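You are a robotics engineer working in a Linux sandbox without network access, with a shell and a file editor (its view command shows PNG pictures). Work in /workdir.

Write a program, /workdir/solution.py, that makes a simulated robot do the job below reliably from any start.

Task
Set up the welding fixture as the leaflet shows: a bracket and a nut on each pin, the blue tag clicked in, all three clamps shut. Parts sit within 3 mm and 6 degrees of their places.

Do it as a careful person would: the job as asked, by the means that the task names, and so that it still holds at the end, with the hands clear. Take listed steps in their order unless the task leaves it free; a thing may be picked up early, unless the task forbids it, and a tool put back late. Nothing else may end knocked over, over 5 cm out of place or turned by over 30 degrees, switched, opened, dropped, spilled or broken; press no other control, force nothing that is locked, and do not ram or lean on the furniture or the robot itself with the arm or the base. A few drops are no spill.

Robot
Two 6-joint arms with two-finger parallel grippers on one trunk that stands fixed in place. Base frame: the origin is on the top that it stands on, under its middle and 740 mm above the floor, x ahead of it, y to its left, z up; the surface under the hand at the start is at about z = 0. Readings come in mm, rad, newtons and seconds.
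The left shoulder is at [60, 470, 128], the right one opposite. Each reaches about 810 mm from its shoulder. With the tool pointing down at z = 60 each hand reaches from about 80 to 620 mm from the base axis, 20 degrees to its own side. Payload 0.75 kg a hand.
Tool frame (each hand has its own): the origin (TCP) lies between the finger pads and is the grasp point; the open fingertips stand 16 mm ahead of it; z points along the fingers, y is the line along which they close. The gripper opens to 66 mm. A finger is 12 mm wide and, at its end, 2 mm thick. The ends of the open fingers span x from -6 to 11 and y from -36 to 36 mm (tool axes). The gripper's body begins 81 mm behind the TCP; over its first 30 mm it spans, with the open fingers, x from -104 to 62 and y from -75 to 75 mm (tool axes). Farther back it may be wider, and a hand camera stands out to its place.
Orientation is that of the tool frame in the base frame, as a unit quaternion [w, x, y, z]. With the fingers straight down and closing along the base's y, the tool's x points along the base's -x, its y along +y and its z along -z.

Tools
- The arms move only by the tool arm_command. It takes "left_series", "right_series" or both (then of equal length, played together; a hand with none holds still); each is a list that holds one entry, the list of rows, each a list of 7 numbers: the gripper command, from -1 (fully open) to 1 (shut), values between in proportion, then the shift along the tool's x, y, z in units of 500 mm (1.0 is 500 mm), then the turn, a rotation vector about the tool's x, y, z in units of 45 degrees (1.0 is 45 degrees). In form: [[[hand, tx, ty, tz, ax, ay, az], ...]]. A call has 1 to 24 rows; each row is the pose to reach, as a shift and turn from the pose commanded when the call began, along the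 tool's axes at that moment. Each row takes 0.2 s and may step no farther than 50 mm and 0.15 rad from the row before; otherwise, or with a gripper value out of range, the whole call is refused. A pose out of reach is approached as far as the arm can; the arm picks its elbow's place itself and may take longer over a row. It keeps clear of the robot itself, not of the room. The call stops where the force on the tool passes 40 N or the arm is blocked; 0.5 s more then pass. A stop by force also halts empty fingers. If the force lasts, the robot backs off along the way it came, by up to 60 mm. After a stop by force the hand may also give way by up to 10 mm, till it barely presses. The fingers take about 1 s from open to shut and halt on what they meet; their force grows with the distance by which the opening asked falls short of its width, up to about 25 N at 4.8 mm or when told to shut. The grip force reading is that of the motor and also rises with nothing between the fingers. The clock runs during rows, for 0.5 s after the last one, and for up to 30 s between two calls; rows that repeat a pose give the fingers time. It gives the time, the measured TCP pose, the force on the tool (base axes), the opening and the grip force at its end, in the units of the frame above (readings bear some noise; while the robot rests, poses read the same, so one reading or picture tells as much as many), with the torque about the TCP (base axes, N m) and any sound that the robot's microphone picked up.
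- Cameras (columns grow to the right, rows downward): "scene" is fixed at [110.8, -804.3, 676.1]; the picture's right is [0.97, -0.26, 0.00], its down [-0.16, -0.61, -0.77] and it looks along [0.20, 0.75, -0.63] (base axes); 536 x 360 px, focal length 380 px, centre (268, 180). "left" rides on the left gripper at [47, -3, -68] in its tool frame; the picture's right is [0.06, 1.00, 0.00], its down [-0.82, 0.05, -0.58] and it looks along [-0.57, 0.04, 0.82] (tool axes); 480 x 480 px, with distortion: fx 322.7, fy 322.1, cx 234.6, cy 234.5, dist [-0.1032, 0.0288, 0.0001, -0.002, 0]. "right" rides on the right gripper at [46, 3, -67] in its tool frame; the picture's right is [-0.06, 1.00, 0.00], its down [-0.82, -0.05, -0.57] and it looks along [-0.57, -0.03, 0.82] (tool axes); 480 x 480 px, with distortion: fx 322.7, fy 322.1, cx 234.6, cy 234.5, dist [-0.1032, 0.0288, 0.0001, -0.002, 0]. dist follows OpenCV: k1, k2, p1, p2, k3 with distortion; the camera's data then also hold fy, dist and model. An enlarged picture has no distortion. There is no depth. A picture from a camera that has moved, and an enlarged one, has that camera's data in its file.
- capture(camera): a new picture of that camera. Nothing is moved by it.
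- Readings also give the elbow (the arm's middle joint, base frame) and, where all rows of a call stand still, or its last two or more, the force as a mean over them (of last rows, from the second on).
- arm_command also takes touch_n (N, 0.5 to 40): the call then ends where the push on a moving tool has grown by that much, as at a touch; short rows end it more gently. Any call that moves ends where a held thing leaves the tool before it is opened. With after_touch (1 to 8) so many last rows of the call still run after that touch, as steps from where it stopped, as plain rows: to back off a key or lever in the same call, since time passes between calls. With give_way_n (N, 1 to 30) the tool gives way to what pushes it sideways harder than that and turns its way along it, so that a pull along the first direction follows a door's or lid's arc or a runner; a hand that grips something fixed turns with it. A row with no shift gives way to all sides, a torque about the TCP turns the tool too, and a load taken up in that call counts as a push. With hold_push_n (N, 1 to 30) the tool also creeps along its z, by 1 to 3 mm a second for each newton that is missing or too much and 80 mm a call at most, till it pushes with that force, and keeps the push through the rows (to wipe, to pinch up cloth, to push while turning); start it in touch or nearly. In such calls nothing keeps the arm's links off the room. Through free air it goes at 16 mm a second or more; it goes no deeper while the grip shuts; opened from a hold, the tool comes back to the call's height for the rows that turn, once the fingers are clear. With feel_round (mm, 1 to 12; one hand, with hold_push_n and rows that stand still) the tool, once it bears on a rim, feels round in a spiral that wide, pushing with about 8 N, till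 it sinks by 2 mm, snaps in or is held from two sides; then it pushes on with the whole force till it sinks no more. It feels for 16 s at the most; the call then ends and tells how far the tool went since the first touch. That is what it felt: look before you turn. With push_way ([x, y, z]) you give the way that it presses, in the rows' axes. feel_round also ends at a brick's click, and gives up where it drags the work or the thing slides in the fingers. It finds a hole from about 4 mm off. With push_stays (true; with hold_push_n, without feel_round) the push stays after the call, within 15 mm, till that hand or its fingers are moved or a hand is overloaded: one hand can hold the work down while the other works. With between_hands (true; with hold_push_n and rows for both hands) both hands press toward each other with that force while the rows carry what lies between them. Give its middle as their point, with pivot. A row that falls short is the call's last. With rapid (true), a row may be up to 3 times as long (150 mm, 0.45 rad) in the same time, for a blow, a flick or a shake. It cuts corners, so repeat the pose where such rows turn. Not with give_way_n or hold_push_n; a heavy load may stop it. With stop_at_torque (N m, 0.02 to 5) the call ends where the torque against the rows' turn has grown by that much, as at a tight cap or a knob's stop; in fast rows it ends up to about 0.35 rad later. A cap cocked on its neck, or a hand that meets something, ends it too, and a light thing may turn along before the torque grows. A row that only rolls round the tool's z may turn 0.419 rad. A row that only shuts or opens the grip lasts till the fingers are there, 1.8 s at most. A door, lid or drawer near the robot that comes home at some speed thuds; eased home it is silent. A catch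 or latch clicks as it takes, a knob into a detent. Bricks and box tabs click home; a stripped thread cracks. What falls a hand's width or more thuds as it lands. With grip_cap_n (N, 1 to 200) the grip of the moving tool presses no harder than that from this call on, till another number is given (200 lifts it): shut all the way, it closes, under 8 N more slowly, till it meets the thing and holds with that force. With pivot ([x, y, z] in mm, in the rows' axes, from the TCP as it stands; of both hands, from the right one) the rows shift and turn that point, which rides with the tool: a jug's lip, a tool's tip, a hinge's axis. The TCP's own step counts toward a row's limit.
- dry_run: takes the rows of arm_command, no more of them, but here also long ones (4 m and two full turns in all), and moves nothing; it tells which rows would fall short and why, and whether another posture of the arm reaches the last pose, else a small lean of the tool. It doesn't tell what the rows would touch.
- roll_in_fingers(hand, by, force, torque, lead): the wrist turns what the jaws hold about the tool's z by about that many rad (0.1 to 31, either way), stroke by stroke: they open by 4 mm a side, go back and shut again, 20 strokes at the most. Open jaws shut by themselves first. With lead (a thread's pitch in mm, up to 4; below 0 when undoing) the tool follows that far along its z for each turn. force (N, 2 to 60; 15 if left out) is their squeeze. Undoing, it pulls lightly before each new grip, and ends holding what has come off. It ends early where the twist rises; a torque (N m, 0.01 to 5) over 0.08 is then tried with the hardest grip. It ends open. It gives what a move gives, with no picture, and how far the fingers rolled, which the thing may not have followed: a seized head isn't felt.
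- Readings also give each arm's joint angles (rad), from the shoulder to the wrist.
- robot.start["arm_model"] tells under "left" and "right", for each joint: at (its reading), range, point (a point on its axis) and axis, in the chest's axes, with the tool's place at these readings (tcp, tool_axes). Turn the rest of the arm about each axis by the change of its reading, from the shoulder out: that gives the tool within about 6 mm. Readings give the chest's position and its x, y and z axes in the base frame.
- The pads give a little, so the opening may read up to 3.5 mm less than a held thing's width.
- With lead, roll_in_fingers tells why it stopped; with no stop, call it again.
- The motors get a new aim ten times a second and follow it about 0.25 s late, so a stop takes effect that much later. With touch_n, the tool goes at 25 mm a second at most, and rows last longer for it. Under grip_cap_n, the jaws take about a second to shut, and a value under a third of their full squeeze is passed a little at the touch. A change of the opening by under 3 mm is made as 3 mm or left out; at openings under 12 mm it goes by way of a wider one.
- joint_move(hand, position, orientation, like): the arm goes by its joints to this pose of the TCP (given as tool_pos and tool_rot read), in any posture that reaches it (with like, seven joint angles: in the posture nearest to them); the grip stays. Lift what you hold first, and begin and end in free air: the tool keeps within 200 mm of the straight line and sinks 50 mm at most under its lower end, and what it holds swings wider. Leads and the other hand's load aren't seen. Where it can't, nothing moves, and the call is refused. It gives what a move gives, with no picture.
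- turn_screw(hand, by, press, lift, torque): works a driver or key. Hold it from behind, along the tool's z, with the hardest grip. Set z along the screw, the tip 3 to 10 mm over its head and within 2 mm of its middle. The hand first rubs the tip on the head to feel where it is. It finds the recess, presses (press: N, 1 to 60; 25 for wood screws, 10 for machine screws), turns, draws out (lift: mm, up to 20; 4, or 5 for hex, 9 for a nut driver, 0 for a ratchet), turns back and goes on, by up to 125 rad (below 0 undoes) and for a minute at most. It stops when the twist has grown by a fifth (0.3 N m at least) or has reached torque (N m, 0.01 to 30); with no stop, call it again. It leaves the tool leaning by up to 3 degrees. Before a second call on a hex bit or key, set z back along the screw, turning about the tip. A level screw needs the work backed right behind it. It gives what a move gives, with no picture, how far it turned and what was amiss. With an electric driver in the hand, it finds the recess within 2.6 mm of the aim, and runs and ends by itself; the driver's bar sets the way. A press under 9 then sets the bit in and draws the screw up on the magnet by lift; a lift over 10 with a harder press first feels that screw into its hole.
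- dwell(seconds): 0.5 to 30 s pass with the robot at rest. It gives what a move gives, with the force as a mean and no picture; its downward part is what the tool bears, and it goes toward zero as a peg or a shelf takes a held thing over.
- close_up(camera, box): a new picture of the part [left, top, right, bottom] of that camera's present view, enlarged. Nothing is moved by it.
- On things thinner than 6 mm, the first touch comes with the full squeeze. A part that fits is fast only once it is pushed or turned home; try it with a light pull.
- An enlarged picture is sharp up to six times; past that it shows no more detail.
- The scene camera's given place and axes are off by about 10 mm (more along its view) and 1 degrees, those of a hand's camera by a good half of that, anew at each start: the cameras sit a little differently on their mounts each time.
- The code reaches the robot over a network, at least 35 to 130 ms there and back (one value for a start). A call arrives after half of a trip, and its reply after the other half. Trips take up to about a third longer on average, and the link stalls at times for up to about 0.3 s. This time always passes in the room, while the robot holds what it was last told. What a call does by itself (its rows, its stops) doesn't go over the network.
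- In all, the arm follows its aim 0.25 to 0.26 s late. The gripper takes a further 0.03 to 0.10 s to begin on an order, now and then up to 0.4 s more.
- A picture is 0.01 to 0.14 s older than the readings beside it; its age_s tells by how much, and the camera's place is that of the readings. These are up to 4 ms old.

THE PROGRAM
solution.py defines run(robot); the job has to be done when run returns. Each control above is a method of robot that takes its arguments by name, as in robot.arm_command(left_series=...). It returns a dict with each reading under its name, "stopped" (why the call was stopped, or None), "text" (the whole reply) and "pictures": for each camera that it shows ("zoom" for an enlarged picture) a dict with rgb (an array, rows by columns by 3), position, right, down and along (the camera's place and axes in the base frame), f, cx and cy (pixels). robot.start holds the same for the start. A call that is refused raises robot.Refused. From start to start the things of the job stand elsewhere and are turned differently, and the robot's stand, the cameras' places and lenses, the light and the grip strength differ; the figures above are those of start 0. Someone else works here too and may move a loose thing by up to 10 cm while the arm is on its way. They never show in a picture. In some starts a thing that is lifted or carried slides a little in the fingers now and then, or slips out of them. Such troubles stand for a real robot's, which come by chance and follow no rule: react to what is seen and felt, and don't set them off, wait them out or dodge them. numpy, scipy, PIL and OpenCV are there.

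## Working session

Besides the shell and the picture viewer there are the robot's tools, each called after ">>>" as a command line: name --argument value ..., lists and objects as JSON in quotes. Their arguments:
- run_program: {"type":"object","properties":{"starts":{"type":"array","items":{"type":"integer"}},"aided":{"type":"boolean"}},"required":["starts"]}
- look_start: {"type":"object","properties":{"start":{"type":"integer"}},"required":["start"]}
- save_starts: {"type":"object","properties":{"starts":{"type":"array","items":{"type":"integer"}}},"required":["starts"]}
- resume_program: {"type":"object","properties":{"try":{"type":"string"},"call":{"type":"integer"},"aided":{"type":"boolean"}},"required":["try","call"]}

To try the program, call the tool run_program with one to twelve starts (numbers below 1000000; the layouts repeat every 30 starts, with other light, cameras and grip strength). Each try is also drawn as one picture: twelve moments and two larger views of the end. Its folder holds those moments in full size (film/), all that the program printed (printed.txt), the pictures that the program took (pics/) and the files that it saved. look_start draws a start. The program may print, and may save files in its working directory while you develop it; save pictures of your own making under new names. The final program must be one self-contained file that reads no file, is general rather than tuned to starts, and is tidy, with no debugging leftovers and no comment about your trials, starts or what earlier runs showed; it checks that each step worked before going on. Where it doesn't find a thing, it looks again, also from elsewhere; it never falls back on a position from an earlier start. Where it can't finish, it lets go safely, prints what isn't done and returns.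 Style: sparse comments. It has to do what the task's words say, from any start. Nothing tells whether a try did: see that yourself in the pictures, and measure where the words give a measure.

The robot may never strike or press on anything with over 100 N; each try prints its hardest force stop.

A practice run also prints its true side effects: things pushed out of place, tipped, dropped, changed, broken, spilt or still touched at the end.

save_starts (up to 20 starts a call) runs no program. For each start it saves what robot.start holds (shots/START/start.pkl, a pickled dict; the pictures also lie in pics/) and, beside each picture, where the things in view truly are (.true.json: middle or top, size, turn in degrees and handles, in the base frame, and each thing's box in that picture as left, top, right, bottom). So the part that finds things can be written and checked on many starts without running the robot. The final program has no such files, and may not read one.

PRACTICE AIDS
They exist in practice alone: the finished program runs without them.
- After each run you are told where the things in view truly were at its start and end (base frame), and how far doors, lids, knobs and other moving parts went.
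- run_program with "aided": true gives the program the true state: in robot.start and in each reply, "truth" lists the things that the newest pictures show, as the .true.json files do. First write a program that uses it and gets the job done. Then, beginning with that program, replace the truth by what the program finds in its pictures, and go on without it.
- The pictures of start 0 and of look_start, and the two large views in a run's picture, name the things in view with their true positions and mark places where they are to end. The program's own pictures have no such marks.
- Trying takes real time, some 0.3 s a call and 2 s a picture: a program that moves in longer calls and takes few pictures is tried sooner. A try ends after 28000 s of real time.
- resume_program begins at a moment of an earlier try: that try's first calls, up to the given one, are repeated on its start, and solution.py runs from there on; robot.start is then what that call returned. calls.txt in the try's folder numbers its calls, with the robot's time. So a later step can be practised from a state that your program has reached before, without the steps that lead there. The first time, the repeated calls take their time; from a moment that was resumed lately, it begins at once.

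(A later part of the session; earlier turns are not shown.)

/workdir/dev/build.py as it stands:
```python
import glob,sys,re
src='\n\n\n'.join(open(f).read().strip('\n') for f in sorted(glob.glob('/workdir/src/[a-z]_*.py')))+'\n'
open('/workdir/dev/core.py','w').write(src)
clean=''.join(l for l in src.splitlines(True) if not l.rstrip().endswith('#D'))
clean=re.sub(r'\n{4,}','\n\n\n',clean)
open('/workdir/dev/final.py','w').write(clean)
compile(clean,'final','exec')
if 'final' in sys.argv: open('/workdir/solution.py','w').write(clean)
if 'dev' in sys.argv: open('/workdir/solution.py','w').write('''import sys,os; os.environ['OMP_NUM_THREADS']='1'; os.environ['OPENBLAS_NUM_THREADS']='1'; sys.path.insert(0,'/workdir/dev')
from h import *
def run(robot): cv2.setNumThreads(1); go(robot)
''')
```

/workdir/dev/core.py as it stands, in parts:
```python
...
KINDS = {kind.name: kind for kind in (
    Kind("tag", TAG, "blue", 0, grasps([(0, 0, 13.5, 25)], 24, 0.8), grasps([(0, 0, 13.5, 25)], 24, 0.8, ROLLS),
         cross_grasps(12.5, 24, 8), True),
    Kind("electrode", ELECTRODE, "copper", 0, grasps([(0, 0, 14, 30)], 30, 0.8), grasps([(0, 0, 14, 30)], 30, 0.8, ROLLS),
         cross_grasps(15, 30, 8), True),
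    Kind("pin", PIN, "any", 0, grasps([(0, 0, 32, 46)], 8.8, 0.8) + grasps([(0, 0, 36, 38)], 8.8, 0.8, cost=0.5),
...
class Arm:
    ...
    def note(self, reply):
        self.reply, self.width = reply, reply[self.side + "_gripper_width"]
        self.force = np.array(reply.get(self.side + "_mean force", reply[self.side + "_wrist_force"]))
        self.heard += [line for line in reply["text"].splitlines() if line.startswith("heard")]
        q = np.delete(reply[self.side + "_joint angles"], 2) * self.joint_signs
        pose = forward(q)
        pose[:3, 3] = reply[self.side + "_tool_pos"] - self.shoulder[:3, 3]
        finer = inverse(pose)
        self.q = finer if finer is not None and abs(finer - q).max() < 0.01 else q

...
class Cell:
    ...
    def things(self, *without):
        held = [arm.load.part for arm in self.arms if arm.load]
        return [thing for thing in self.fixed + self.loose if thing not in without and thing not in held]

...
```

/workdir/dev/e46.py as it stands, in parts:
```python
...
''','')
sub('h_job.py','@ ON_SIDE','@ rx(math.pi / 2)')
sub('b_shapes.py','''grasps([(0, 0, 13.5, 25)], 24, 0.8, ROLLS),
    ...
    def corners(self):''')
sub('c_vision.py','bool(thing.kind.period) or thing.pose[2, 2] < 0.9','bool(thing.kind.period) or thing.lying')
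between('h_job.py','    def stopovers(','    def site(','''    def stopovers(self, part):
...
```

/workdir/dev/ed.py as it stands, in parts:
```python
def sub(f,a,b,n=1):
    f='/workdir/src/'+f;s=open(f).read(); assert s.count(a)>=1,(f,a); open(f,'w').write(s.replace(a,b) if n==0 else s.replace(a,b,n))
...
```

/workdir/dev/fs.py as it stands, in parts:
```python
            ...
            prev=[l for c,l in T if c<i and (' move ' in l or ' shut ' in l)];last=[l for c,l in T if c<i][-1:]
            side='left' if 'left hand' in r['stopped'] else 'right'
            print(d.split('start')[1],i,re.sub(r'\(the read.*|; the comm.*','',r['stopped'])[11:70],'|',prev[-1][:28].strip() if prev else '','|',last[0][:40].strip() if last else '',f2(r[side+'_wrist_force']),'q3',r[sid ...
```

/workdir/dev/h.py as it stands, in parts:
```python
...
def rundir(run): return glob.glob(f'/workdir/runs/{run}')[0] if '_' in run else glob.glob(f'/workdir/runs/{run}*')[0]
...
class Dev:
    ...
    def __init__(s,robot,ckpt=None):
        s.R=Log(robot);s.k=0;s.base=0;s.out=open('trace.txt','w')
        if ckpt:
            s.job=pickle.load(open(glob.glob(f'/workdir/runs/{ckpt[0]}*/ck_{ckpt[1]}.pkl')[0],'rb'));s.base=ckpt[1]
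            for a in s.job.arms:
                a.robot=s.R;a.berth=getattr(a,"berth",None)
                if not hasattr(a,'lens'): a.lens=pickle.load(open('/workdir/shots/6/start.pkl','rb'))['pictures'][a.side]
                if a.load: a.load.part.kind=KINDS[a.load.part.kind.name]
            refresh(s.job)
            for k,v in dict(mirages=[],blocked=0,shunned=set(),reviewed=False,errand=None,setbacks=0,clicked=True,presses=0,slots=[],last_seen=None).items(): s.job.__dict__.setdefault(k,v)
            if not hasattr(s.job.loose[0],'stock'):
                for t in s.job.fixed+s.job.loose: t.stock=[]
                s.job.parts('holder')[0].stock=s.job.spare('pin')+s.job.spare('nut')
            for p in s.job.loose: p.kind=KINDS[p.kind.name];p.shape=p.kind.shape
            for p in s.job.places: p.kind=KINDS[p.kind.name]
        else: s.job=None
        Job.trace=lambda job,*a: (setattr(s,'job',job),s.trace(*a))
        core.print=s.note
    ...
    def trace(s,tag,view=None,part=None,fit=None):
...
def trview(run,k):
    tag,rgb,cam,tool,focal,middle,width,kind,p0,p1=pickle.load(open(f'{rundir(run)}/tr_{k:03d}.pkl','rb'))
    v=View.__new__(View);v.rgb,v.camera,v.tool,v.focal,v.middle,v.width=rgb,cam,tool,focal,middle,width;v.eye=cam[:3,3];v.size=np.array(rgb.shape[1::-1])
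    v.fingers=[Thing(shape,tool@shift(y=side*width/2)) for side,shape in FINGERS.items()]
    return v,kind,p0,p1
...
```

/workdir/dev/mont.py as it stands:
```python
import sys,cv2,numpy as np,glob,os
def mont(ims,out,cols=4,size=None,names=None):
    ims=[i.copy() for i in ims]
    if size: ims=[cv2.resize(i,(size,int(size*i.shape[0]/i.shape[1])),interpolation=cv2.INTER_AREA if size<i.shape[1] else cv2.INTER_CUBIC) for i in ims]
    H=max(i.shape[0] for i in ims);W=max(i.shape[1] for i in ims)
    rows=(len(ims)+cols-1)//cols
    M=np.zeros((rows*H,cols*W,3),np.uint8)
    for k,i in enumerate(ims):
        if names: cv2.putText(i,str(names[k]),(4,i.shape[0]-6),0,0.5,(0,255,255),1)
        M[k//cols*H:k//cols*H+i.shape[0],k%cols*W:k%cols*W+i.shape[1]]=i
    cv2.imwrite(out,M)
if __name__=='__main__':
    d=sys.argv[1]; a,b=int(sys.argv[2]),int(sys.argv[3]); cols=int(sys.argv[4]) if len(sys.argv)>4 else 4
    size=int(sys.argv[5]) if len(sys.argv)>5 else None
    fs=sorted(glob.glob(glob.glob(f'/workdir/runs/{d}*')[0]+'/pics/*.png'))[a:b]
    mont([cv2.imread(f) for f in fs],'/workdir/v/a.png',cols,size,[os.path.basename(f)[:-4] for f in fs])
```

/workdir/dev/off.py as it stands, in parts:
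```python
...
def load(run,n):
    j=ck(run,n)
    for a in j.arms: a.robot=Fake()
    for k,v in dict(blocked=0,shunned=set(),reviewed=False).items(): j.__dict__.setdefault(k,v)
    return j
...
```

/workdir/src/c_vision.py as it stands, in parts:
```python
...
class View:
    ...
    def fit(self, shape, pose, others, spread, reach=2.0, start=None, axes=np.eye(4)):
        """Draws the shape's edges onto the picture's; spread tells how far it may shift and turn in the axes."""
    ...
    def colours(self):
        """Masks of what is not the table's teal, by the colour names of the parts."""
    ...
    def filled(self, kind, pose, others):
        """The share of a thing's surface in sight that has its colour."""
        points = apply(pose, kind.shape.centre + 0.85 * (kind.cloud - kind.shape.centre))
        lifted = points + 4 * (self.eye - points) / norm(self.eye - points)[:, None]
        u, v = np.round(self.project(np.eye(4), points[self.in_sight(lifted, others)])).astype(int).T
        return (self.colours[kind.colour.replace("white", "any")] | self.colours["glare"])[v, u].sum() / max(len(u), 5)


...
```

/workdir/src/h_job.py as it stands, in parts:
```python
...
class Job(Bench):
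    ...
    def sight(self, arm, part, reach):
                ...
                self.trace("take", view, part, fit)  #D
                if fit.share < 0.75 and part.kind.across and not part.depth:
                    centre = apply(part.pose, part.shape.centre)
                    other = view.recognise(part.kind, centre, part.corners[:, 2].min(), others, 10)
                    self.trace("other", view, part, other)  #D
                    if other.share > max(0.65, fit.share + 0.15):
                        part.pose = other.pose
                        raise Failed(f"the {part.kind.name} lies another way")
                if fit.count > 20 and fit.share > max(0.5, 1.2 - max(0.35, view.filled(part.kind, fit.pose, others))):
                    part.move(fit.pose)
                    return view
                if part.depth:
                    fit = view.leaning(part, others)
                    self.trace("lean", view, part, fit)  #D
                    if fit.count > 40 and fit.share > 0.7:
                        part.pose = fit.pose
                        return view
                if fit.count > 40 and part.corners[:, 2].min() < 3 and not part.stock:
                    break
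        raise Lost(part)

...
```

>>> run_program --starts '[0,1,2,6,12,18]'

```text
start 0: the program ran to its end; ended at 1594 s after 1060 calls; force stops 0; side effects: none; picture: runs/054_start0/film.png
truly, at the start (base frame, mm): copper electrode middle [330.0, -324.0, 15.0], turned 168.0 degrees; black locating pin middle [260.0, -212.0, 31.0], turned -85.0 degrees; white rest block middle [130.0, -66.0, 21.0], turned 174.0 degrees; weld nut middle [257.0, -176.0, 24.0], turned -85.0 degrees; copper electrode middle [506.0, -18.0, 15.0], turned -39.0 degrees; black locating pin middle [320.0, -206.0, 31.0], turned -85.0 degrees; white rest block middle [172.0, -178.0, 21.0], turned -83.0 degrees; bracket blank middle [349.0, 367.0, 17.0], turned -105.0 degrees; weld nut middle [316.0, -170.0, 24.0], turned -85.0 degrees; copper electrode middle [240.0, -444.0, 15.0], turned -102.0 degrees; black locating pin middle [380.0, -200.0, 31.0], turned -85.0 degrees; white rest block middle [484.0, -268.0, 21.0], turned 106.0 degrees; bracket blank middle [473.0, 296.0, 17.0], turned 103.0 degrees; weld nut middle [376.0, -165.0, 24.0], turned -85.0 degrees; blue data tag middle [442.0, -185.0, 13.0], turned 43.0 degrees; middle red clamp middle [454.0, 50.0, 79.0], turned to 90.0 degrees (shut 0.0, open 90.0)
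truly, at the end (base frame, mm): white rest block middle [370.0, 150.0, 29.0], turned -90.0 degrees; bracket blank middle [311.0, -49.0, 55.0], turned 178.0 degrees; weld nut middle [297.0, -48.0, 45.0], turned -90.0 degrees; black locating pin middle [295.0, 150.0, 35.0], turned 165.0 degrees; white rest block middle [370.0, 50.0, 29.0], turned 90.0 degrees; bracket blank middle [310.0, 149.0, 55.0], turned 180.0 degrees; black locating pin middle [296.0, -49.0, 35.0], turned 107.0 degrees; white rest block middle [370.0, -50.0, 29.0], turned -90.0 degrees; bracket blank middle [309.0, 51.0, 55.0], turned -180.0 degrees; weld nut middle [278.0, -95.0, 22.0], turned -88.0 degrees; blue data tag middle [233.0, 0.0, 21.0], turned 46.0 degrees; right red clamp middle [454.0, -50.0, 79.0], turned to 90.0 degrees (shut 0.0, open 90.0); pin and nut holder middle [318.0, -189.0, 13.0], turned -85.0 degrees; middle red clamp middle [454.0, 50.0, 79.0], turned to 90.0 degrees (shut 0.0, open 90.0); left red clamp middle [454.0, 150.0, 79.0], turned to 90.0 degrees (shut 0.0, open 90.0); leaflet middle [660.0, 24.0, 133.0], turned -88.0 degrees
truly, parts that move: middle red clamp turns from 0 (shut) to 90 (open) degrees: 90 at the start, 90 to 90 on the way, 90 at the end; left red clamp turns from 0 (shut) to 90 (open) degrees: 90 at the start, 90 to 90 on the way, 90 at the end; right red clamp turns from 0 (shut) to 90 (open) degrees: 90 at the start, 90 to 90 on the way, 90 at the end
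144 trouble: DROPPED tag 7 [  65. -130.  141.]
144 trouble: the held thing left the tool
152 trouble: the tag is not where it was
326 trouble: DROPPED electrode 6 [  44. -351.  112.]
326 trouble: the held thing left the tool
422 trouble: DROPPED pin 1 [  87. -247.  176.]
422 trouble: the held thing left the tool
507 trouble: the pin lies another way
550 trouble: DROPPED block 2 [-128.  -85.  138.]
550 trouble: the held thing left the tool
567 trouble: DROPPED block 4 [-47. -62. 143.]
567 trouble: the held thing left the tool
751 trouble: DROPPED bracket 2 [-175.  167.  145.]
751 trouble: the held thing left the tool
809 trouble: DROPPED bracket 8 [-107.  107.  141.]
809 trouble: the held thing left the tool
843 trouble: the bracket is not where it was
914 trouble: DROPPED nut 9 [ -99. -106.  108.]
914 trouble: the held thing left the tool
1007 trouble: not found: nut
1008 trouble: SKIP nut
1060 The fixture is set up.

start 1: the program ran to its end; ended at 1478 s after 1130 calls; force stops 0; side effects: none; picture: runs/054_start1/film.png
truly, at the start (base frame, mm): copper electrode middle [376.0, -459.0, 15.0], turned 162.0 degrees; black locating pin middle [324.0, -368.0, 31.0], turned -106.0 degrees; white rest block middle [507.0, -566.0, 21.0], turned 132.0 degrees; bracket blank middle [242.0, 133.0, 17.0], turned -8.0 degrees; weld nut middle [334.0, -333.0, 24.0], turned -106.0 degrees; copper electrode middle [121.0, -268.0, 15.0], turned -176.0 degrees; black locating pin middle [382.0, -385.0, 31.0], turned -106.0 degrees; white rest block middle [118.0, -331.0, 21.0], turned 146.0 degrees; bracket blank middle [224.0, 264.0, 17.0], turned 152.0 degrees; weld nut middle [392.0, -350.0, 24.0], turned -106.0 degrees; copper electrode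 middle [219.0, -482.0, 15.0], turned 7.0 degrees; black locating pin middle [439.0, -401.0, 31.0], turned -106.0 degrees; white rest block middle [523.0, -446.0, 21.0], turned 86.0 degrees; bracket blank middle [433.0, 204.0, 17.0], turned 70.0 degrees; weld nut middle [449.0, -367.0, 24.0], turned -106.0 degrees; blue data tag middle [524.0, -309.0, 13.0], turned -138.0 degrees
truly, at the end (base frame, mm): copper electrode middle [295.0, -99.0, 23.0], turned 156.0 degrees; white rest block middle [370.0, -199.0, 29.0], turned -90.0 degrees; bracket blank middle [309.0, -200.0, 55.0], turned 180.0 degrees; black locating pin middle [295.0, -99.0, 35.0], turned -60.0 degrees; white rest block middle [370.0, 0.0, 29.0], turned 90.0 degrees; bracket blank middle [310.0, 0.0, 55.0], turned 180.0 degrees; weld nut middle [296.0, -99.0, 45.0], turned -90.0 degrees; black locating pin middle [294.0, -200.0, 35.0], turned -75.0 degrees; white rest block middle [371.0, -99.0, 29.0], turned -90.0 degrees; bracket blank middle [309.0, -98.0, 55.0], turned 179.0 degrees; weld nut middle [294.0, -199.0, 45.0], turned -89.0 degrees; blue data tag middle [539.0, -181.0, 12.0], turned 12.0 degrees; right red clamp middle [454.0, -200.0, 79.0], turned to 90.0 degrees (shut 0.0, open 90.0); middle red clamp middle [454.0, -100.0, 79.0], turned to 90.0 degrees (shut 0.0, open 90.0); pin and nut holder middle [386.0, -367.0, 13.0], turned -106.0 degrees; left red clamp middle [454.0, 0.0, 79.0], turned to 90.0 degrees (shut 0.0, open 90.0)
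truly, parts that move: middle red clamp turns from 0 (shut) to 90 (open) degrees: 90 at the start, 90 to 90 on the way, 90 at the end; right red clamp turns from 0 (shut) to 90 (open) degrees: 90 at the start, 89.6 to 90 on the way, 90 at the end; left red clamp turns from 0 (shut) to 90 (open) degrees: 90 at the start, 90 to 90 on the way, 90 at the end
133 trouble: the tag is not where it was
154 trouble: DROPPED tag 2 [ 200. -107.  184.]
154 trouble: the held thing left the tool
183 trouble: the fingers did not get round the tag
186 trouble: SKIP tag
199 trouble: DROPPED electrode 8 [ 103. -239.  186.]
199 trouble: the held thing left the tool
343 trouble: DROPPED pin 9 [ 76. -77. 164.]
343 trouble: the held thing left the tool
503 trouble: DROPPED block 4 [-216. -148.  134.]
503 trouble: the held thing left the tool
522 trouble: DROPPED block 5 [ 223. -330.  146.]
522 trouble: the held thing left the tool
875 trouble: DROPPED bracket 3 [128. 284. 183.]
875 trouble: the held thing left the tool
892 trouble: DROPPED bracket 3 [129. 283. 184.]
892 trouble: the held thing left the tool
1026 trouble: DROPPED nut 5 [  70. -136.  157.]
1026 trouble: the held thing left the tool
1077 trouble: not found: nut
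1078 trouble: SKIP nut
1130 The fixture is set up.

start 2: the program ran to its end; ended at 1679 s after 1161 calls; force stops 0; side effects: none; picture: runs/054_start2/film.png
truly, at the start (base frame, mm): copper electrode middle [153.0, -367.0, 15.0], turned -147.0 degrees; black locating pin middle [249.0, -272.0, 31.0], turned -114.0 degrees; white rest block middle [542.0, -411.0, 21.0], turned 10.0 degrees; bracket blank middle [174.0, 325.0, 17.0], turned -101.0 degrees; weld nut middle [263.0, -239.0, 24.0], turned -114.0 degrees; copper electrode middle [266.0, -391.0, 15.0], turned 103.0 degrees; black locating pin middle [304.0, -296.0, 31.0], turned -114.0 degrees; white rest block middle [295.0, -495.0, 21.0], turned 36.0 degrees; bracket blank middle [276.0, 279.0, 17.0], turned -94.0 degrees; weld nut middle [318.0, -263.0, 24.0], turned -114.0 degrees; copper electrode middle [437.0, -257.0, 15.0], turned 67.0 degrees; black locating pin middle [359.0, -320.0, 31.0], turned -114.0 degrees; white rest block middle [153.0, -229.0, 21.0], turned -30.0 degrees; bracket blank middle [522.0, 298.0, 17.0], turned 160.0 degrees; weld nut middle [373.0, -287.0, 24.0], turned -114.0 degrees; blue data tag middle [342.0, -404.0, 13.0], turned -59.0 degrees
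truly, at the end (base frame, mm): copper electrode middle [134.0, -92.0, 15.0], turned 90.0 degrees; black locating pin middle [295.0, 100.0, 35.0], turned -89.0 degrees; white rest block middle [371.0, 1.0, 29.0], turned -90.0 degrees; bracket blank middle [285.0, 264.0, 45.0], turned -94.0 degrees; copper electrode middle [295.0, -99.0, 23.0], turned 148.0 degrees; black locating pin middle [345.0, -209.0, 6.0], turned 155.0 degrees; white rest block middle [370.0, -100.0, 29.0], turned -90.0 degrees; bracket blank middle [276.0, 198.0, 30.0], turned -90.0 degrees; weld nut middle [286.0, -220.0, 4.0], turned -122.0 degrees; copper electrode middle [295.0, 99.0, 23.0], turned 97.0 degrees; black locating pin middle [295.0, -99.0, 35.0], turned -75.0 degrees; white rest block middle [369.0, 99.0, 29.0], turned 90.0 degrees; bracket blank middle [480.0, 316.0, 17.0], turned 159.0 degrees; weld nut middle [296.0, -100.0, 42.0], turned -90.0 degrees; blue data tag middle [233.0, -50.0, 21.0], turned 103.0 degrees; right red clamp middle [454.0, -100.0, 79.0], turned to 90.0 degrees (shut 0.0, open 90.0)
truly, parts that move: middle red clamp turns from 0 (shut) to 90 (open) degrees: 90 at the start, 90 to 90 on the way, 90 at the end; right red clamp turns from 0 (shut) to 90 (open) degrees: 90 at the start, 90 to 90 on the way, 90 at the end; left red clamp turns from 0 (shut) to 90 (open) degrees: 90 at the start, 90 to 90 on the way, 90 at the end
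138 trouble: DROPPED tag 7 [  55. -235.  118.]
138 trouble: the held thing left the tool
386 trouble: DROPPED electrode 9 [ -20. -154.  142.]
386 trouble: the held thing left the tool
493 trouble: not found: electrode
494 trouble: SKIP electrode
559 trouble: DROPPED pin 9 [ 64. -72. 144.]
559 trouble: the held thing left the tool
627 trouble: DROPPED block 8 [ 197. -342.  218.]
627 trouble: the held thing left the tool
644 trouble: DROPPED block 8 [ 152. -330.  190.]
644 trouble: the held thing left the tool
741 trouble: DROPPED bracket 8 [-52. 115. 119.]
741 trouble: the held thing left the tool
763 trouble: DROPPED bracket 5 [150. 243. 131.]
763 trouble: the held thing left the tool
775 trouble: the bracket is not where it was
779 trouble: SKIP bracket
872 trouble: the bracket does not go in
915 trouble: the bracket does not go in
1002 trouble: the bracket does not go in
1061 trouble: the bracket does not go in
1065 trouble: there is no place to set the bracket down
1069 trouble: there is no place to set the bracket down
1075 trouble: SKIP bracket
1091 trouble: DROPPED nut 2 [  54. -181.  108.]
1091 trouble: the held thing left the tool
1123 trouble: the nut is not seen in the fingers
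1127 trouble: the nut is not seen in the fingers
1130 trouble: the nut is not seen in the fingers
1136 trouble: SKIP nut
1161 The fixture is set up.

start 6: the program ran to its end; ended at 1356 s after 892 calls; force stops 0; side effects: none; picture: runs/054_start6/film.png
truly, at the start (base frame, mm): copper electrode middle [417.0, -314.0, 15.0], turned -112.0 degrees; white rest block middle [517.0, -199.0, 21.0], turned -20.0 degrees; bracket blank middle [185.0, 345.0, 17.0], turned 12.0 degrees; weld nut middle [193.0, -165.0, 24.0], turned -98.0 degrees; copper electrode middle [277.0, -473.0, 15.0], turned -159.0 degrees; black locating pin middle [248.0, -209.0, 31.0], turned -98.0 degrees; white rest block middle [47.0, -173.0, 21.0], turned -82.0 degrees; bracket blank middle [388.0, 481.0, 17.0], turned -135.0 degrees; weld nut middle [253.0, -173.0, 24.0], turned -98.0 degrees; copper electrode middle [324.0, -351.0, 15.0], turned 28.0 degrees; black locating pin middle [307.0, -217.0, 31.0], turned -98.0 degrees; white rest block middle [405.0, -220.0, 21.0], turned 117.0 degrees; bracket blank middle [444.0, 205.0, 17.0], turned 84.0 degrees; weld nut middle [312.0, -182.0, 24.0], turned -98.0 degrees; blue data tag middle [407.0, -150.0, 13.0], turned 83.0 degrees; middle red clamp middle [404.0, 50.0, 79.0], turned to 90.0 degrees (shut 0.0, open 90.0)
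truly, at the end (base frame, mm): copper electrode middle [245.0, 151.0, 23.0], turned -114.0 degrees; white rest block middle [536.0, -159.0, 12.0], turned -9.0 degrees; bracket blank middle [258.0, 50.0, 55.0], turned -180.0 degrees; weld nut middle [246.0, 152.0, 48.0], turned -150.0 degrees; white rest block middle [321.0, 51.0, 29.0], turned 90.0 degrees; bracket blank middle [263.0, 151.0, 55.0], turned 177.0 degrees; weld nut middle [244.0, 51.0, 45.0], turned -90.0 degrees; black locating pin middle [245.0, -50.0, 35.0], turned -78.0 degrees; white rest block middle [320.0, -51.0, 29.0], turned -90.0 degrees; bracket blank middle [260.0, -51.0, 55.0], turned 179.0 degrees; weld nut middle [246.0, -50.0, 45.0], turned -90.0 degrees; blue data tag middle [183.0, 0.0, 21.0], turned 105.0 degrees; right red clamp middle [404.0, -50.0, 79.0], turned to 90.0 degrees (shut 0.0, open 90.0); pin and nut holder middle [248.0, -193.0, 13.0], turned -98.0 degrees; middle red clamp middle [404.0, 50.0, 79.0], turned to 90.0 degrees (shut 0.0, open 90.0); left red clamp middle [404.0, 150.0, 79.0], turned to 90.0 degrees (shut 0.0, open 90.0)
truly, parts that move: middle red clamp turns from 0 (shut) to 90 (open) degrees: 90 at the start, 90 to 90 on the way, 90 at the end; left red clamp turns from 0 (shut) to 90 (open) degrees: 90 at the start, 90 to 90 on the way, 90 at the end; right red clamp turns from 0 (shut) to 90 (open) degrees: 90 at the start, 90 to 90 on the way, 90 at the end
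144 trouble: DROPPED tag 6 [ 111. -144.  181.]
144 trouble: the held thing left the tool
196 trouble: DROPPED electrode 2 [ 172. -365.  172.]
196 trouble: the held thing left the tool
204 trouble: the electrode is not where it was
296 trouble: DROPPED pin 6 [  1. -91. 146.]
296 trouble: the held thing left the tool
401 trouble: DROPPED block 9 [-160. -203.  157.]
401 trouble: the held thing left the tool
418 trouble: DROPPED block 6 [ 258. -229.  218.]
418 trouble: the held thing left the tool
486 trouble: the fingers did not get round the block
490 trouble: SKIP block
560 trouble: DROPPED bracket 4 [117. 384. 131.]
560 trouble: the held thing left the tool
578 trouble: DROPPED bracket 2 [151. 219. 160.]
578 trouble: the held thing left the tool
775 trouble: DROPPED nut 5 [ -12. -123.  137.]
775 trouble: the held thing left the tool
814 trouble: the nut is not in its place
892 The fixture is set up.

start 12: the program ran to its end; ended at 1440 s after 1052 calls; force stops 0; side effects: none; picture: runs/054_start12/film.png
truly, at the start (base frame, mm): copper electrode middle [93.0, -170.0, 15.0], turned -56.0 degrees; black locating pin middle [283.0, -245.0, 31.0], turned -88.0 degrees; white rest block middle [461.0, -148.0, 21.0], turned -17.0 degrees; bracket blank middle [60.0, 276.0, 17.0], turned 157.0 degrees; weld nut middle [282.0, -209.0, 24.0], turned -88.0 degrees; copper electrode middle [133.0, -69.0, 15.0], turned -134.0 degrees; black locating pin middle [343.0, -243.0, 31.0], turned -88.0 degrees; white rest block middle [141.0, -294.0, 21.0], turned 23.0 degrees; bracket blank middle [208.0, 363.0, 17.0], turned -94.0 degrees; weld nut middle [342.0, -207.0, 24.0], turned -88.0 degrees; copper electrode middle [257.0, -308.0,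 15.0], turned 33.0 degrees; black locating pin middle [403.0, -242.0, 31.0], turned -88.0 degrees; white rest block middle [613.0, -322.0, 21.0], turned 11.0 degrees; bracket blank middle [360.0, 406.0, 17.0], turned 71.0 degrees; weld nut middle [402.0, -206.0, 24.0], turned -88.0 degrees; blue data tag middle [157.0, 16.0, 13.0], turned -68.0 degrees
truly, at the end (base frame, mm): copper electrode middle [295.0, 150.0, 23.0], turned 14.0 degrees; black locating pin middle [296.0, -50.0, 35.0], turned -78.0 degrees; white rest block middle [370.0, 150.0, 29.0], turned 90.0 degrees; bracket blank middle [311.0, -50.0, 55.0], turned 180.0 degrees; weld nut middle [296.0, -50.0, 45.0], turned -90.0 degrees; white rest block middle [134.0, -312.0, 21.0], turned 22.0 degrees; bracket blank middle [314.0, 49.0, 55.0], turned 180.0 degrees; black locating pin middle [295.0, 150.0, 35.0], turned -56.0 degrees; white rest block middle [370.0, -50.0, 29.0], turned 90.0 degrees; bracket blank middle [310.0, 149.0, 55.0], turned 180.0 degrees; blue data tag middle [185.0, 4.0, 13.0], turned -55.0 degrees; right red clamp middle [454.0, -50.0, 79.0], turned to 90.0 degrees (shut 0.0, open 90.0); middle red clamp middle [454.0, 50.0, 79.0], turned to 90.0 degrees (shut 0.0, open 90.0); pin and nut holder middle [341.0, -227.0, 13.0], turned -89.0 degrees; left red clamp middle [454.0, 150.0, 79.0], turned to 90.0 degrees (shut 0.0, open 90.0); leaflet middle [634.0, -5.0, 133.0], turned -95.0 degrees
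truly, parts that move: right red clamp turns from 0 (shut) to 90 (open) degrees: 90 at the start, 90 to 90 on the way, 90 at the end; middle red clamp turns from 0 (shut) to 90 (open) degrees: 90 at the start, 90 to 90 on the way, 90 at the end; left red clamp turns from 0 (shut) to 90 (open) degrees: 90 at the start, 90 to 90 on the way, 90 at the end
179 trouble: DROPPED tag 3 [-62. -54.  88.]
179 trouble: the held thing left the tool
197 trouble: the fingers did not get round the tag
200 trouble: no hand can bring the tag to its place
202 trouble: SKIP tag
216 trouble: DROPPED electrode 9 [-63. -36. 104.]
216 trouble: the held thing left the tool
305 trouble: DROPPED pin 4 [ 113. -270.  225.]
305 trouble: the held thing left the tool
473 trouble: DROPPED block 3 [-162. -377.  189.]
473 trouble: the held thing left the tool
488 trouble: the block lies another way
583 trouble: DROPPED block 4 [-164. -383.  200.]
583 trouble: the held thing left the tool
584 trouble: SKIP block
736 trouble: DROPPED bracket 4 [-188.   94.  173.]
736 trouble: the held thing left the tool
754 trouble: DROPPED bracket 5 [-162.   33.  117.]
754 trouble: the held thing left the tool
782 trouble: the bracket is not in its place
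783 trouble: SKIP bracket
838 trouble: the bracket is not in its place
851 trouble: the bracket is not where it was
905 trouble: not found: bracket
906 trouble: SKIP bracket
946 trouble: DROPPED nut 3 [  45. -190.  109.]
946 trouble: the held thing left the tool
1052 The fixture is set up.

start 18: the program ran to its end; ended at 1645 s after 950 calls; force stops 0; side effects: none; picture: runs/054_start18/film.png
truly, at the start (base frame, mm): copper electrode middle [170.0, -169.0, 15.0], turned 2.0 degrees; black locating pin middle [268.0, -207.0, 31.0], turned -94.0 degrees; white rest block middle [50.0, -212.0, 21.0], turned -19.0 degrees; bracket blank middle [65.0, 153.0, 17.0], turned -115.0 degrees; weld nut middle [270.0, -171.0, 24.0], turned -94.0 degrees; copper electrode middle [456.0, -213.0, 15.0], turned 150.0 degrees; black locating pin middle [328.0, -212.0, 31.0], turned -94.0 degrees; white rest block middle [374.0, -427.0, 21.0], turned -85.0 degrees; bracket blank middle [342.0, 359.0, 17.0], turned -97.0 degrees; weld nut middle [330.0, -176.0, 24.0], turned -94.0 degrees; copper electrode middle [478.0, -15.0, 15.0], turned -7.0 degrees; black locating pin middle [387.0, -216.0, 31.0], turned -94.0 degrees; white rest block middle [406.0, -356.0, 21.0], turned 180.0 degrees; bracket blank middle [464.0, 340.0, 17.0], turned 92.0 degrees; weld nut middle [390.0, -180.0, 24.0], turned -94.0 degrees; middle red clamp middle [454.0, 50.0, 79.0], turned to 90.0 degrees (shut 0.0, open 90.0)
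truly, at the end (base frame, mm): copper electrode middle [235.0, -84.0, 33.0], turned -9.0 degrees; white rest block middle [36.0, -131.0, 12.0], turned 0.0 degrees; bracket blank middle [137.0, -160.0, 17.0], turned 89.0 degrees; copper electrode middle [295.0, -49.0, 23.0], turned 178.0 degrees; black locating pin middle [329.0, -205.0, 29.0], turned 152.0 degrees; white rest block middle [370.0, -49.0, 29.0], turned 90.0 degrees; bracket blank middle [342.0, 359.0, 17.0], turned -97.0 degrees; copper electrode middle [295.0, 149.0, 23.0], turned 9.0 degrees; black locating pin middle [295.0, -49.0, 35.0], turned -81.0 degrees; white rest block middle [371.0, 50.0, 29.0], turned 90.0 degrees; bracket blank middle [464.0, 340.0, 17.0], turned 92.0 degrees; blue data tag middle [233.0, 0.0, 21.0], turned 68.0 degrees; left red clamp middle [454.0, 150.0, 79.0], turned to 90.0 degrees (shut 0.0, open 90.0)
truly, parts that move: middle red clamp turns from 0 (shut) to 90 (open) degrees: 90 at the start, 90 to 90 on the way, 90 at the end; left red clamp turns from 0 (shut) to 90 (open) degrees: 90 at the start, 90 to 90 on the way, 90 at the end; right red clamp turns from 0 (shut) to 90 (open) degrees: 90 at the start, 90 to 90 on the way, 90 at the end
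141 trouble: DROPPED tag 7 [ 130. -165.  219.]
141 trouble: the held thing left the tool
190 trouble: DROPPED electrode 8 [-23. -29. 100.]
190 trouble: the held thing left the tool
318 trouble: not found: electrode
319 trouble: SKIP electrode
386 trouble: DROPPED pin 6 [  43. -167.  126.]
386 trouble: the held thing left the tool
517 trouble: not found: pin
518 trouble: SKIP pin
556 trouble: DROPPED block 6 [-209. -189.  156.]
556 trouble: the held thing left the tool
564 trouble: the block is not where it was
584 trouble: DROPPED block 4 [-233. -178.  153.]
584 trouble: the held thing left the tool
585 trouble: SKIP block
655 trouble: DROPPED bracket 8 [-159.   23.  190.]
655 trouble: the held thing left the tool
672 trouble: DROPPED bracket 8 [-131.   23.  136.]
672 trouble: the held thing left the tool
726 trouble: the bracket does not go in
730 trouble: there is no place to set the bracket down
734 trouble: there is no place to set the bracket down
737 trouble: there is no place to set the bracket down
741 trouble: there is no place to set the bracket down
805 trouble: the bracket does not go in
849 trouble: the bracket does not go in
854 trouble: there is no place to set the bracket down
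858 trouble: there is no place to set the bracket down
864 trouble: SKIP bracket
881 trouble: DROPPED nut 7 [  1. -97. 107.]
881 trouble: the held thing left the tool
949 trouble: not found: nut
950 trouble: SKIP nut
950 The fixture is set up.
```

```bash
cd /workdir/dev; python3 - <<'E'
from h import *
import re
for f in sorted(glob.glob('/workdir/runs/0[345]*/trace.txt')):
    t=open(f).read()
    if 'DROPPED' in t: continue
    L=t.splitlines()
    for i,l in enumerate(L):
        if 'held thing left' in l and 'stopped in row' in l:
            n=int(l.split()[0]);side='left' if 'left hand' in l else 'right'
            g=[x for x in L[:i] if ' grip ' in x][-1];m=int(g.split()[0])
            try: log=pickle.load(open(f.replace('trace.txt','log.pkl'),'rb'))
            except Exception: continue
            if len(log)<=n: continue
            a,b=log[m][2],log[n][2]
            print(f.split('/')[3],g.split()[2],'calls',n-m,'dt',round(b['time']-a['time'],1),'moved',(np.array(b[side+'_tool_pos'])-a[side+'_tool_pos']).round())
E
```

```text
039_start1 electrode calls 1 dt 3.2 moved [ 8.  5. 70.]
040_start1 bracket calls 2 dt 4.2 moved [  3.  -3. 120.]
040_start4 bracket calls 2 dt 4.6 moved [37.  3. 89.]
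041_start15 block calls 2 dt 4.8 moved [-16. 112.  73.]
041_start8 electrode calls 1 dt 2.6 moved [ 0.  0. 44.]
046_start4 electrode calls 1 dt 2.3 moved [-0.  0. 38.]
046_start5 electrode calls 3 dt 7.8 moved [81. 51. 92.]
048_start47 electrode calls 1 dt 2.1 moved [ 8. 10. 29.]
048_start58 block calls 3 dt 4.9 moved [ 1. -0. 61.]
048_start61 bracket calls 1 dt 2.2 moved [ 1. -0. 37.]
048_start87 tag calls 1 dt 2.0 moved [ 5.  7. 26.]
051_start100 block calls 3 dt 7.6 moved [-42. -11. 167.]
051_start106 bracket calls 1 dt 2.6 moved [-1. -1. 47.]
051_start110 electrode calls 1 dt 2.7 moved [ 1.  1. 48.]
```

```bash
cd /workdir/runs; s(){ echo "== $1"; awk -v a=$2 -v b=$3 '$1>=a && $1<=b' 054_start$1/trace.txt | grep -v ckpt | cut -c1-100; }; s 1 160 186; s 6 425 490 | tail -14; s 12 186 202; s 18 690 730 | head -30; s 18 190 318 | grep -v search | awk '{print $1,$2,$(NF-2)}' | tr '\n' ';'
```

```text
== 1
172 move tag right False 2.43 73
175 #17 take tag r [0.9 -0.2 1.8 -0.8 -0.0 -0.0] 93 0.91 1.00 x3.3
178 #18 take tag r [-0.2 -3.6 0.1 0.1 -0.0 -0.0] 100 0.98 1.00 x3.1
179   land [-6.0 10.6 1.5] [-15.6 -4.4 3.4]
180   land [-6.2 10.7 1.1] [-7.2 5.9 4.9]
181   land [-5.9 10.7 1.1] [-0.1 15.7 8.6]
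182   land [-6.2 10.7 1.1] [-8.9 11.9 6.1]
183   land [-6.2 10.7 1.1] [-1.5 17.6 8.8]
183 trouble: the fingers did not get round the tag
186 trouble: SKIP tag
186 move electrode right True 0.07 0
== 6
477 move block right False 4.27 90
482 #78 take block r [1.1 1.6 0.1 -0.0 0.0 -0.0] 85 0.91 0.97 x1.9
485 #79 take block r [-0.2 -0.5 0.3 -0.0 -0.2 -0.0] 157 0.81 0.99 x1.6
486   land [2.1 0.7 12.1] [-4.8 -2.4 14.1]
486 trouble: the fingers did not get round the block
490 trouble: SKIP block
490 move block right True 1.02 17
== 12
186 #20 lean tag l [-0.2 -0.8 -0.3 -0.1 0.5 -0.2] 50 1.00 0.21 x4.9
186 move tag left True 0.1 0
189 #21 take tag l [-4.2 0.2 -3.9 -0.0 0.0 0.0] 64 0.88 0.23 x3.1
192 #22 take tag l [-0.2 0.0 -3.2 0.0 0.0 0.0] 60 0.88 0.20 x3.1
193   land [0.1 0.5 4.0] [-1.1 2.3 9.3]
194   land [0.5 -0.7 3.9] [-2.6 5.6 10.7]
195   land [0.7 -0.1 4.0] [-0.4 -0.4 17.2]
196   land [0.4 -0.2 4.0] [0.2 -2.0 17.9]
197   land [-0.5 0.9 4.2] [-0.7 1.3 18.5]
197 trouble: the fingers did not get round the tag
200 trouble: no hand can bring the tag to its place
202 trouble: SKIP tag
202 move electrode right True 0.16 9
== 18
691 #167 load bracket l [0.0 -0.7 -0.2 0.1 0.1 0.6] 173 0.86 0.98 x1.0
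691 #168 under pin l [0.0 0.0 0.0 0.0 0.0 0.0] 0 0.00 1.00 x1.0
692   land [-0.4 -0.9 -1.1] [-6.2 14.9 -3.9]
694 #169 load bracket l [-0.0 0.4 0.1 0.0 -0.1 0.3] 173 0.83 0.97 x1.0
694 #170 under pin l [0.0 0.0 0.0 0.0 0.0 0.0] 0 0.00 1.00 x1.0
694   over [-0.3 -1.1 29.0]
695   press 5 [0.0 0.0] [0.9 0.3 -5.7] [3.8 -10.8 1.2]
696   press 12 [-0.5 -0.2] [1.1 1.6 -16.4] [1.0 -1.6 0.2]
697   down [2.0 -0.7 3.2] [2.6 -6.0 11.7]
698   down [3.0 -0.6 3.1] [2.4 -7.4 16.9]
699   land [-0.1 -1.4 -0.5] [0.3 -2.0 0.1]
701 #171 load bracket l [0.9 -1.1 2.5 -0.5 -4.5 -1.7] 171 0.78 0.97 x1.0
701 #172 under pin l [0.0 0.0 0.0 0.0 0.0 0.0] 0 0.00 1.00 x1.0
701   over [-0.9 -0.5 32.0]
702   press 5 [0.0 0.0] [0.3 1.1 -5.1] [7.4 -21.0 -1.5]
703   press 12 [-0.2 -0.7] [-0.3 1.9 -15.8] [-0.7 2.4 0.3]
704   down [1.2 -0.3 3.7] [-2.3 6.7 6.1]
705   down [2.0 -0.6 3.8] [-2.1 4.3 10.8]
706   land [-1.1 -0.2 1.5] [-4.3 10.1 -2.5]
708 #173 load bracket l [2.9 -0.2 4.2 -0.1 -4.9 -0.6] 154 0.82 0.96 x1.0
708 #174 under pin l [0.0 0.0 0.0 0.0 0.0 0.0] 0 0.00 1.00 x1.0
708   over [-4.0 0.0 35.8]
709   press 5 [0.0 0.0] [0.1 0.9 -7.7] [6.5 -20.5 -2.4]
710   press 12 [-0.0 -0.6] [-0.4 0.6 -10.9] [-0.4 0.3 2.2]
711   down [2.0 -0.4 5.6] [-0.1 -2.7 11.1]
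712   down [2.6 -0.4 5.3] [-0.6 -3.1 15.4]
713   land [0.7 -0.2 -1.3] [-6.0 17.1 -4.6]
715 #175 load bracket l [0.2 1.0 1.3 0.5 -4.3 0.5] 155 0.86 0.94 x1.0
715 #176 under pin l [0.0 0.0 0.0 0.0 0.0 0.0] 0 0.00 0.00 x1.0
== 18 == 18;190 trouble: [-23.0;190 trouble: left;197 #20 0.54;209 #23 0.18;211 #24 0.27;213 #25 0.18;215 #26 0.48;217 #27 0.48;219 #28 0.55;221 #29 0.18;223 #30 0.25;225 #31 0.15;247 #37 0.19;249 #38 0.26;251 #39 0.18;253 #40 0.25;255 #41 0.29;257 #42 0.20;259 #43 0.22;261 #44 0.17;263 #45 0.19;286 #51 0.11;288 #52 0.30;290 #53 0.19;293 #54 0.23;295 #55 0.26;297 #56 0.19;300 #57 0.16;302 #58 0.29;304 #59 0.20;318 trouble: not;
```

```bash
cd /workdir/dev; python3 - <<'E'
from ed import *
sub('c_vision.py','''        return (self.colours[kind.colour.replace("white", "any")] | self.colours["glare"])[v, u].sum() / max(len(u), 5)
''','''        own = self.colours[kind.colour.replace("white", "any")] | self.colours["glare"] & (kind.colour != "blue")
        return own[v, u].sum() / max(len(u), 5)

    def shows(self, kind, fit, others, share=0.5):
        """Whether a fit has that share of its edges, and enough of the right colour."""
        return fit.count > 20 and fit.share > share and fit.share + self.filled(kind, fit.pose, others) > share + 0.7
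''')
sub('h_job.py','''if fit.count > 20 and fit.share > max(0.5, 1.2 - max(0.35, view.filled(part.kind, fit.pose, others))):''','''if view.shows(part.kind, fit, others):''')
sub('h_job.py','''                    if fit.count > 40 and fit.share > 0.7:
                        part.pose = fit.pose''','''                    if fit.count > 40 and view.shows(part.kind, fit, others, 0.7):
                        part.pose = fit.pose''')
sub('h_job.py','''                if fit.count > 40 and fit.share > 0.7:
                    part.pose, part.depth''','''                if fit.count > 40 and view.shows(part.kind, fit, self.things(), 0.7):
                    part.pose, part.depth''')
E
python3 build.py; python3 - <<'E'
from h import *
lo=[]
for f in sorted(glob.glob('/workdir/runs/0[45][168]*/trace.txt')):
    run=f.split('/')[3]
    for l in open(f):
        if ' take tag ' in l:
            k=int(l.split()[1][1:])
            try: v,kind,p0,p1=trview(run,k)
            except Exception: continue
            if float(l.split()[-3])>0.6: lo.append((round(v.filled(KINDS['tag'],p1,[]),2),l.split()[-2],run,k))
print(len(lo),sorted(lo)[:6])
R=lambda r,k:cv2.imread(f'{rundir(r)}/tr_{k:03d}.jpg')
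ks=[int(l.split()[1][1:]) for l in open(rundir('054_start2')+'/trace.txt') if ' search ' in l and 386<int(l.split()[0])<494];print(ks)
mont([R('054_start1',16),R('054_start6',77),R('054_start18',28),R('054_start18',20)]+[R('054_start2',k) for k in ks[:4]],'/workdir/v/a.png',4,340)
E
```

```text
163 [(np.float64(0.03), '0.60', '048_start87', 14), (np.float64(0.28), '1.00', '041_start15', 10), (np.float64(0.45), '1.00', '046_start15', 8), (np.float64(0.62), '1.00', '051_start105', 8), (np.float64(0.75), '0.75', '041_start15', 14), (np.float64(0.76), '0.96', '046_start10', 12)]
[25, 26, 33, 34, 35, 36, 37, 44, 45, 46, 47, 48, 55, 56, 57, 58]
```

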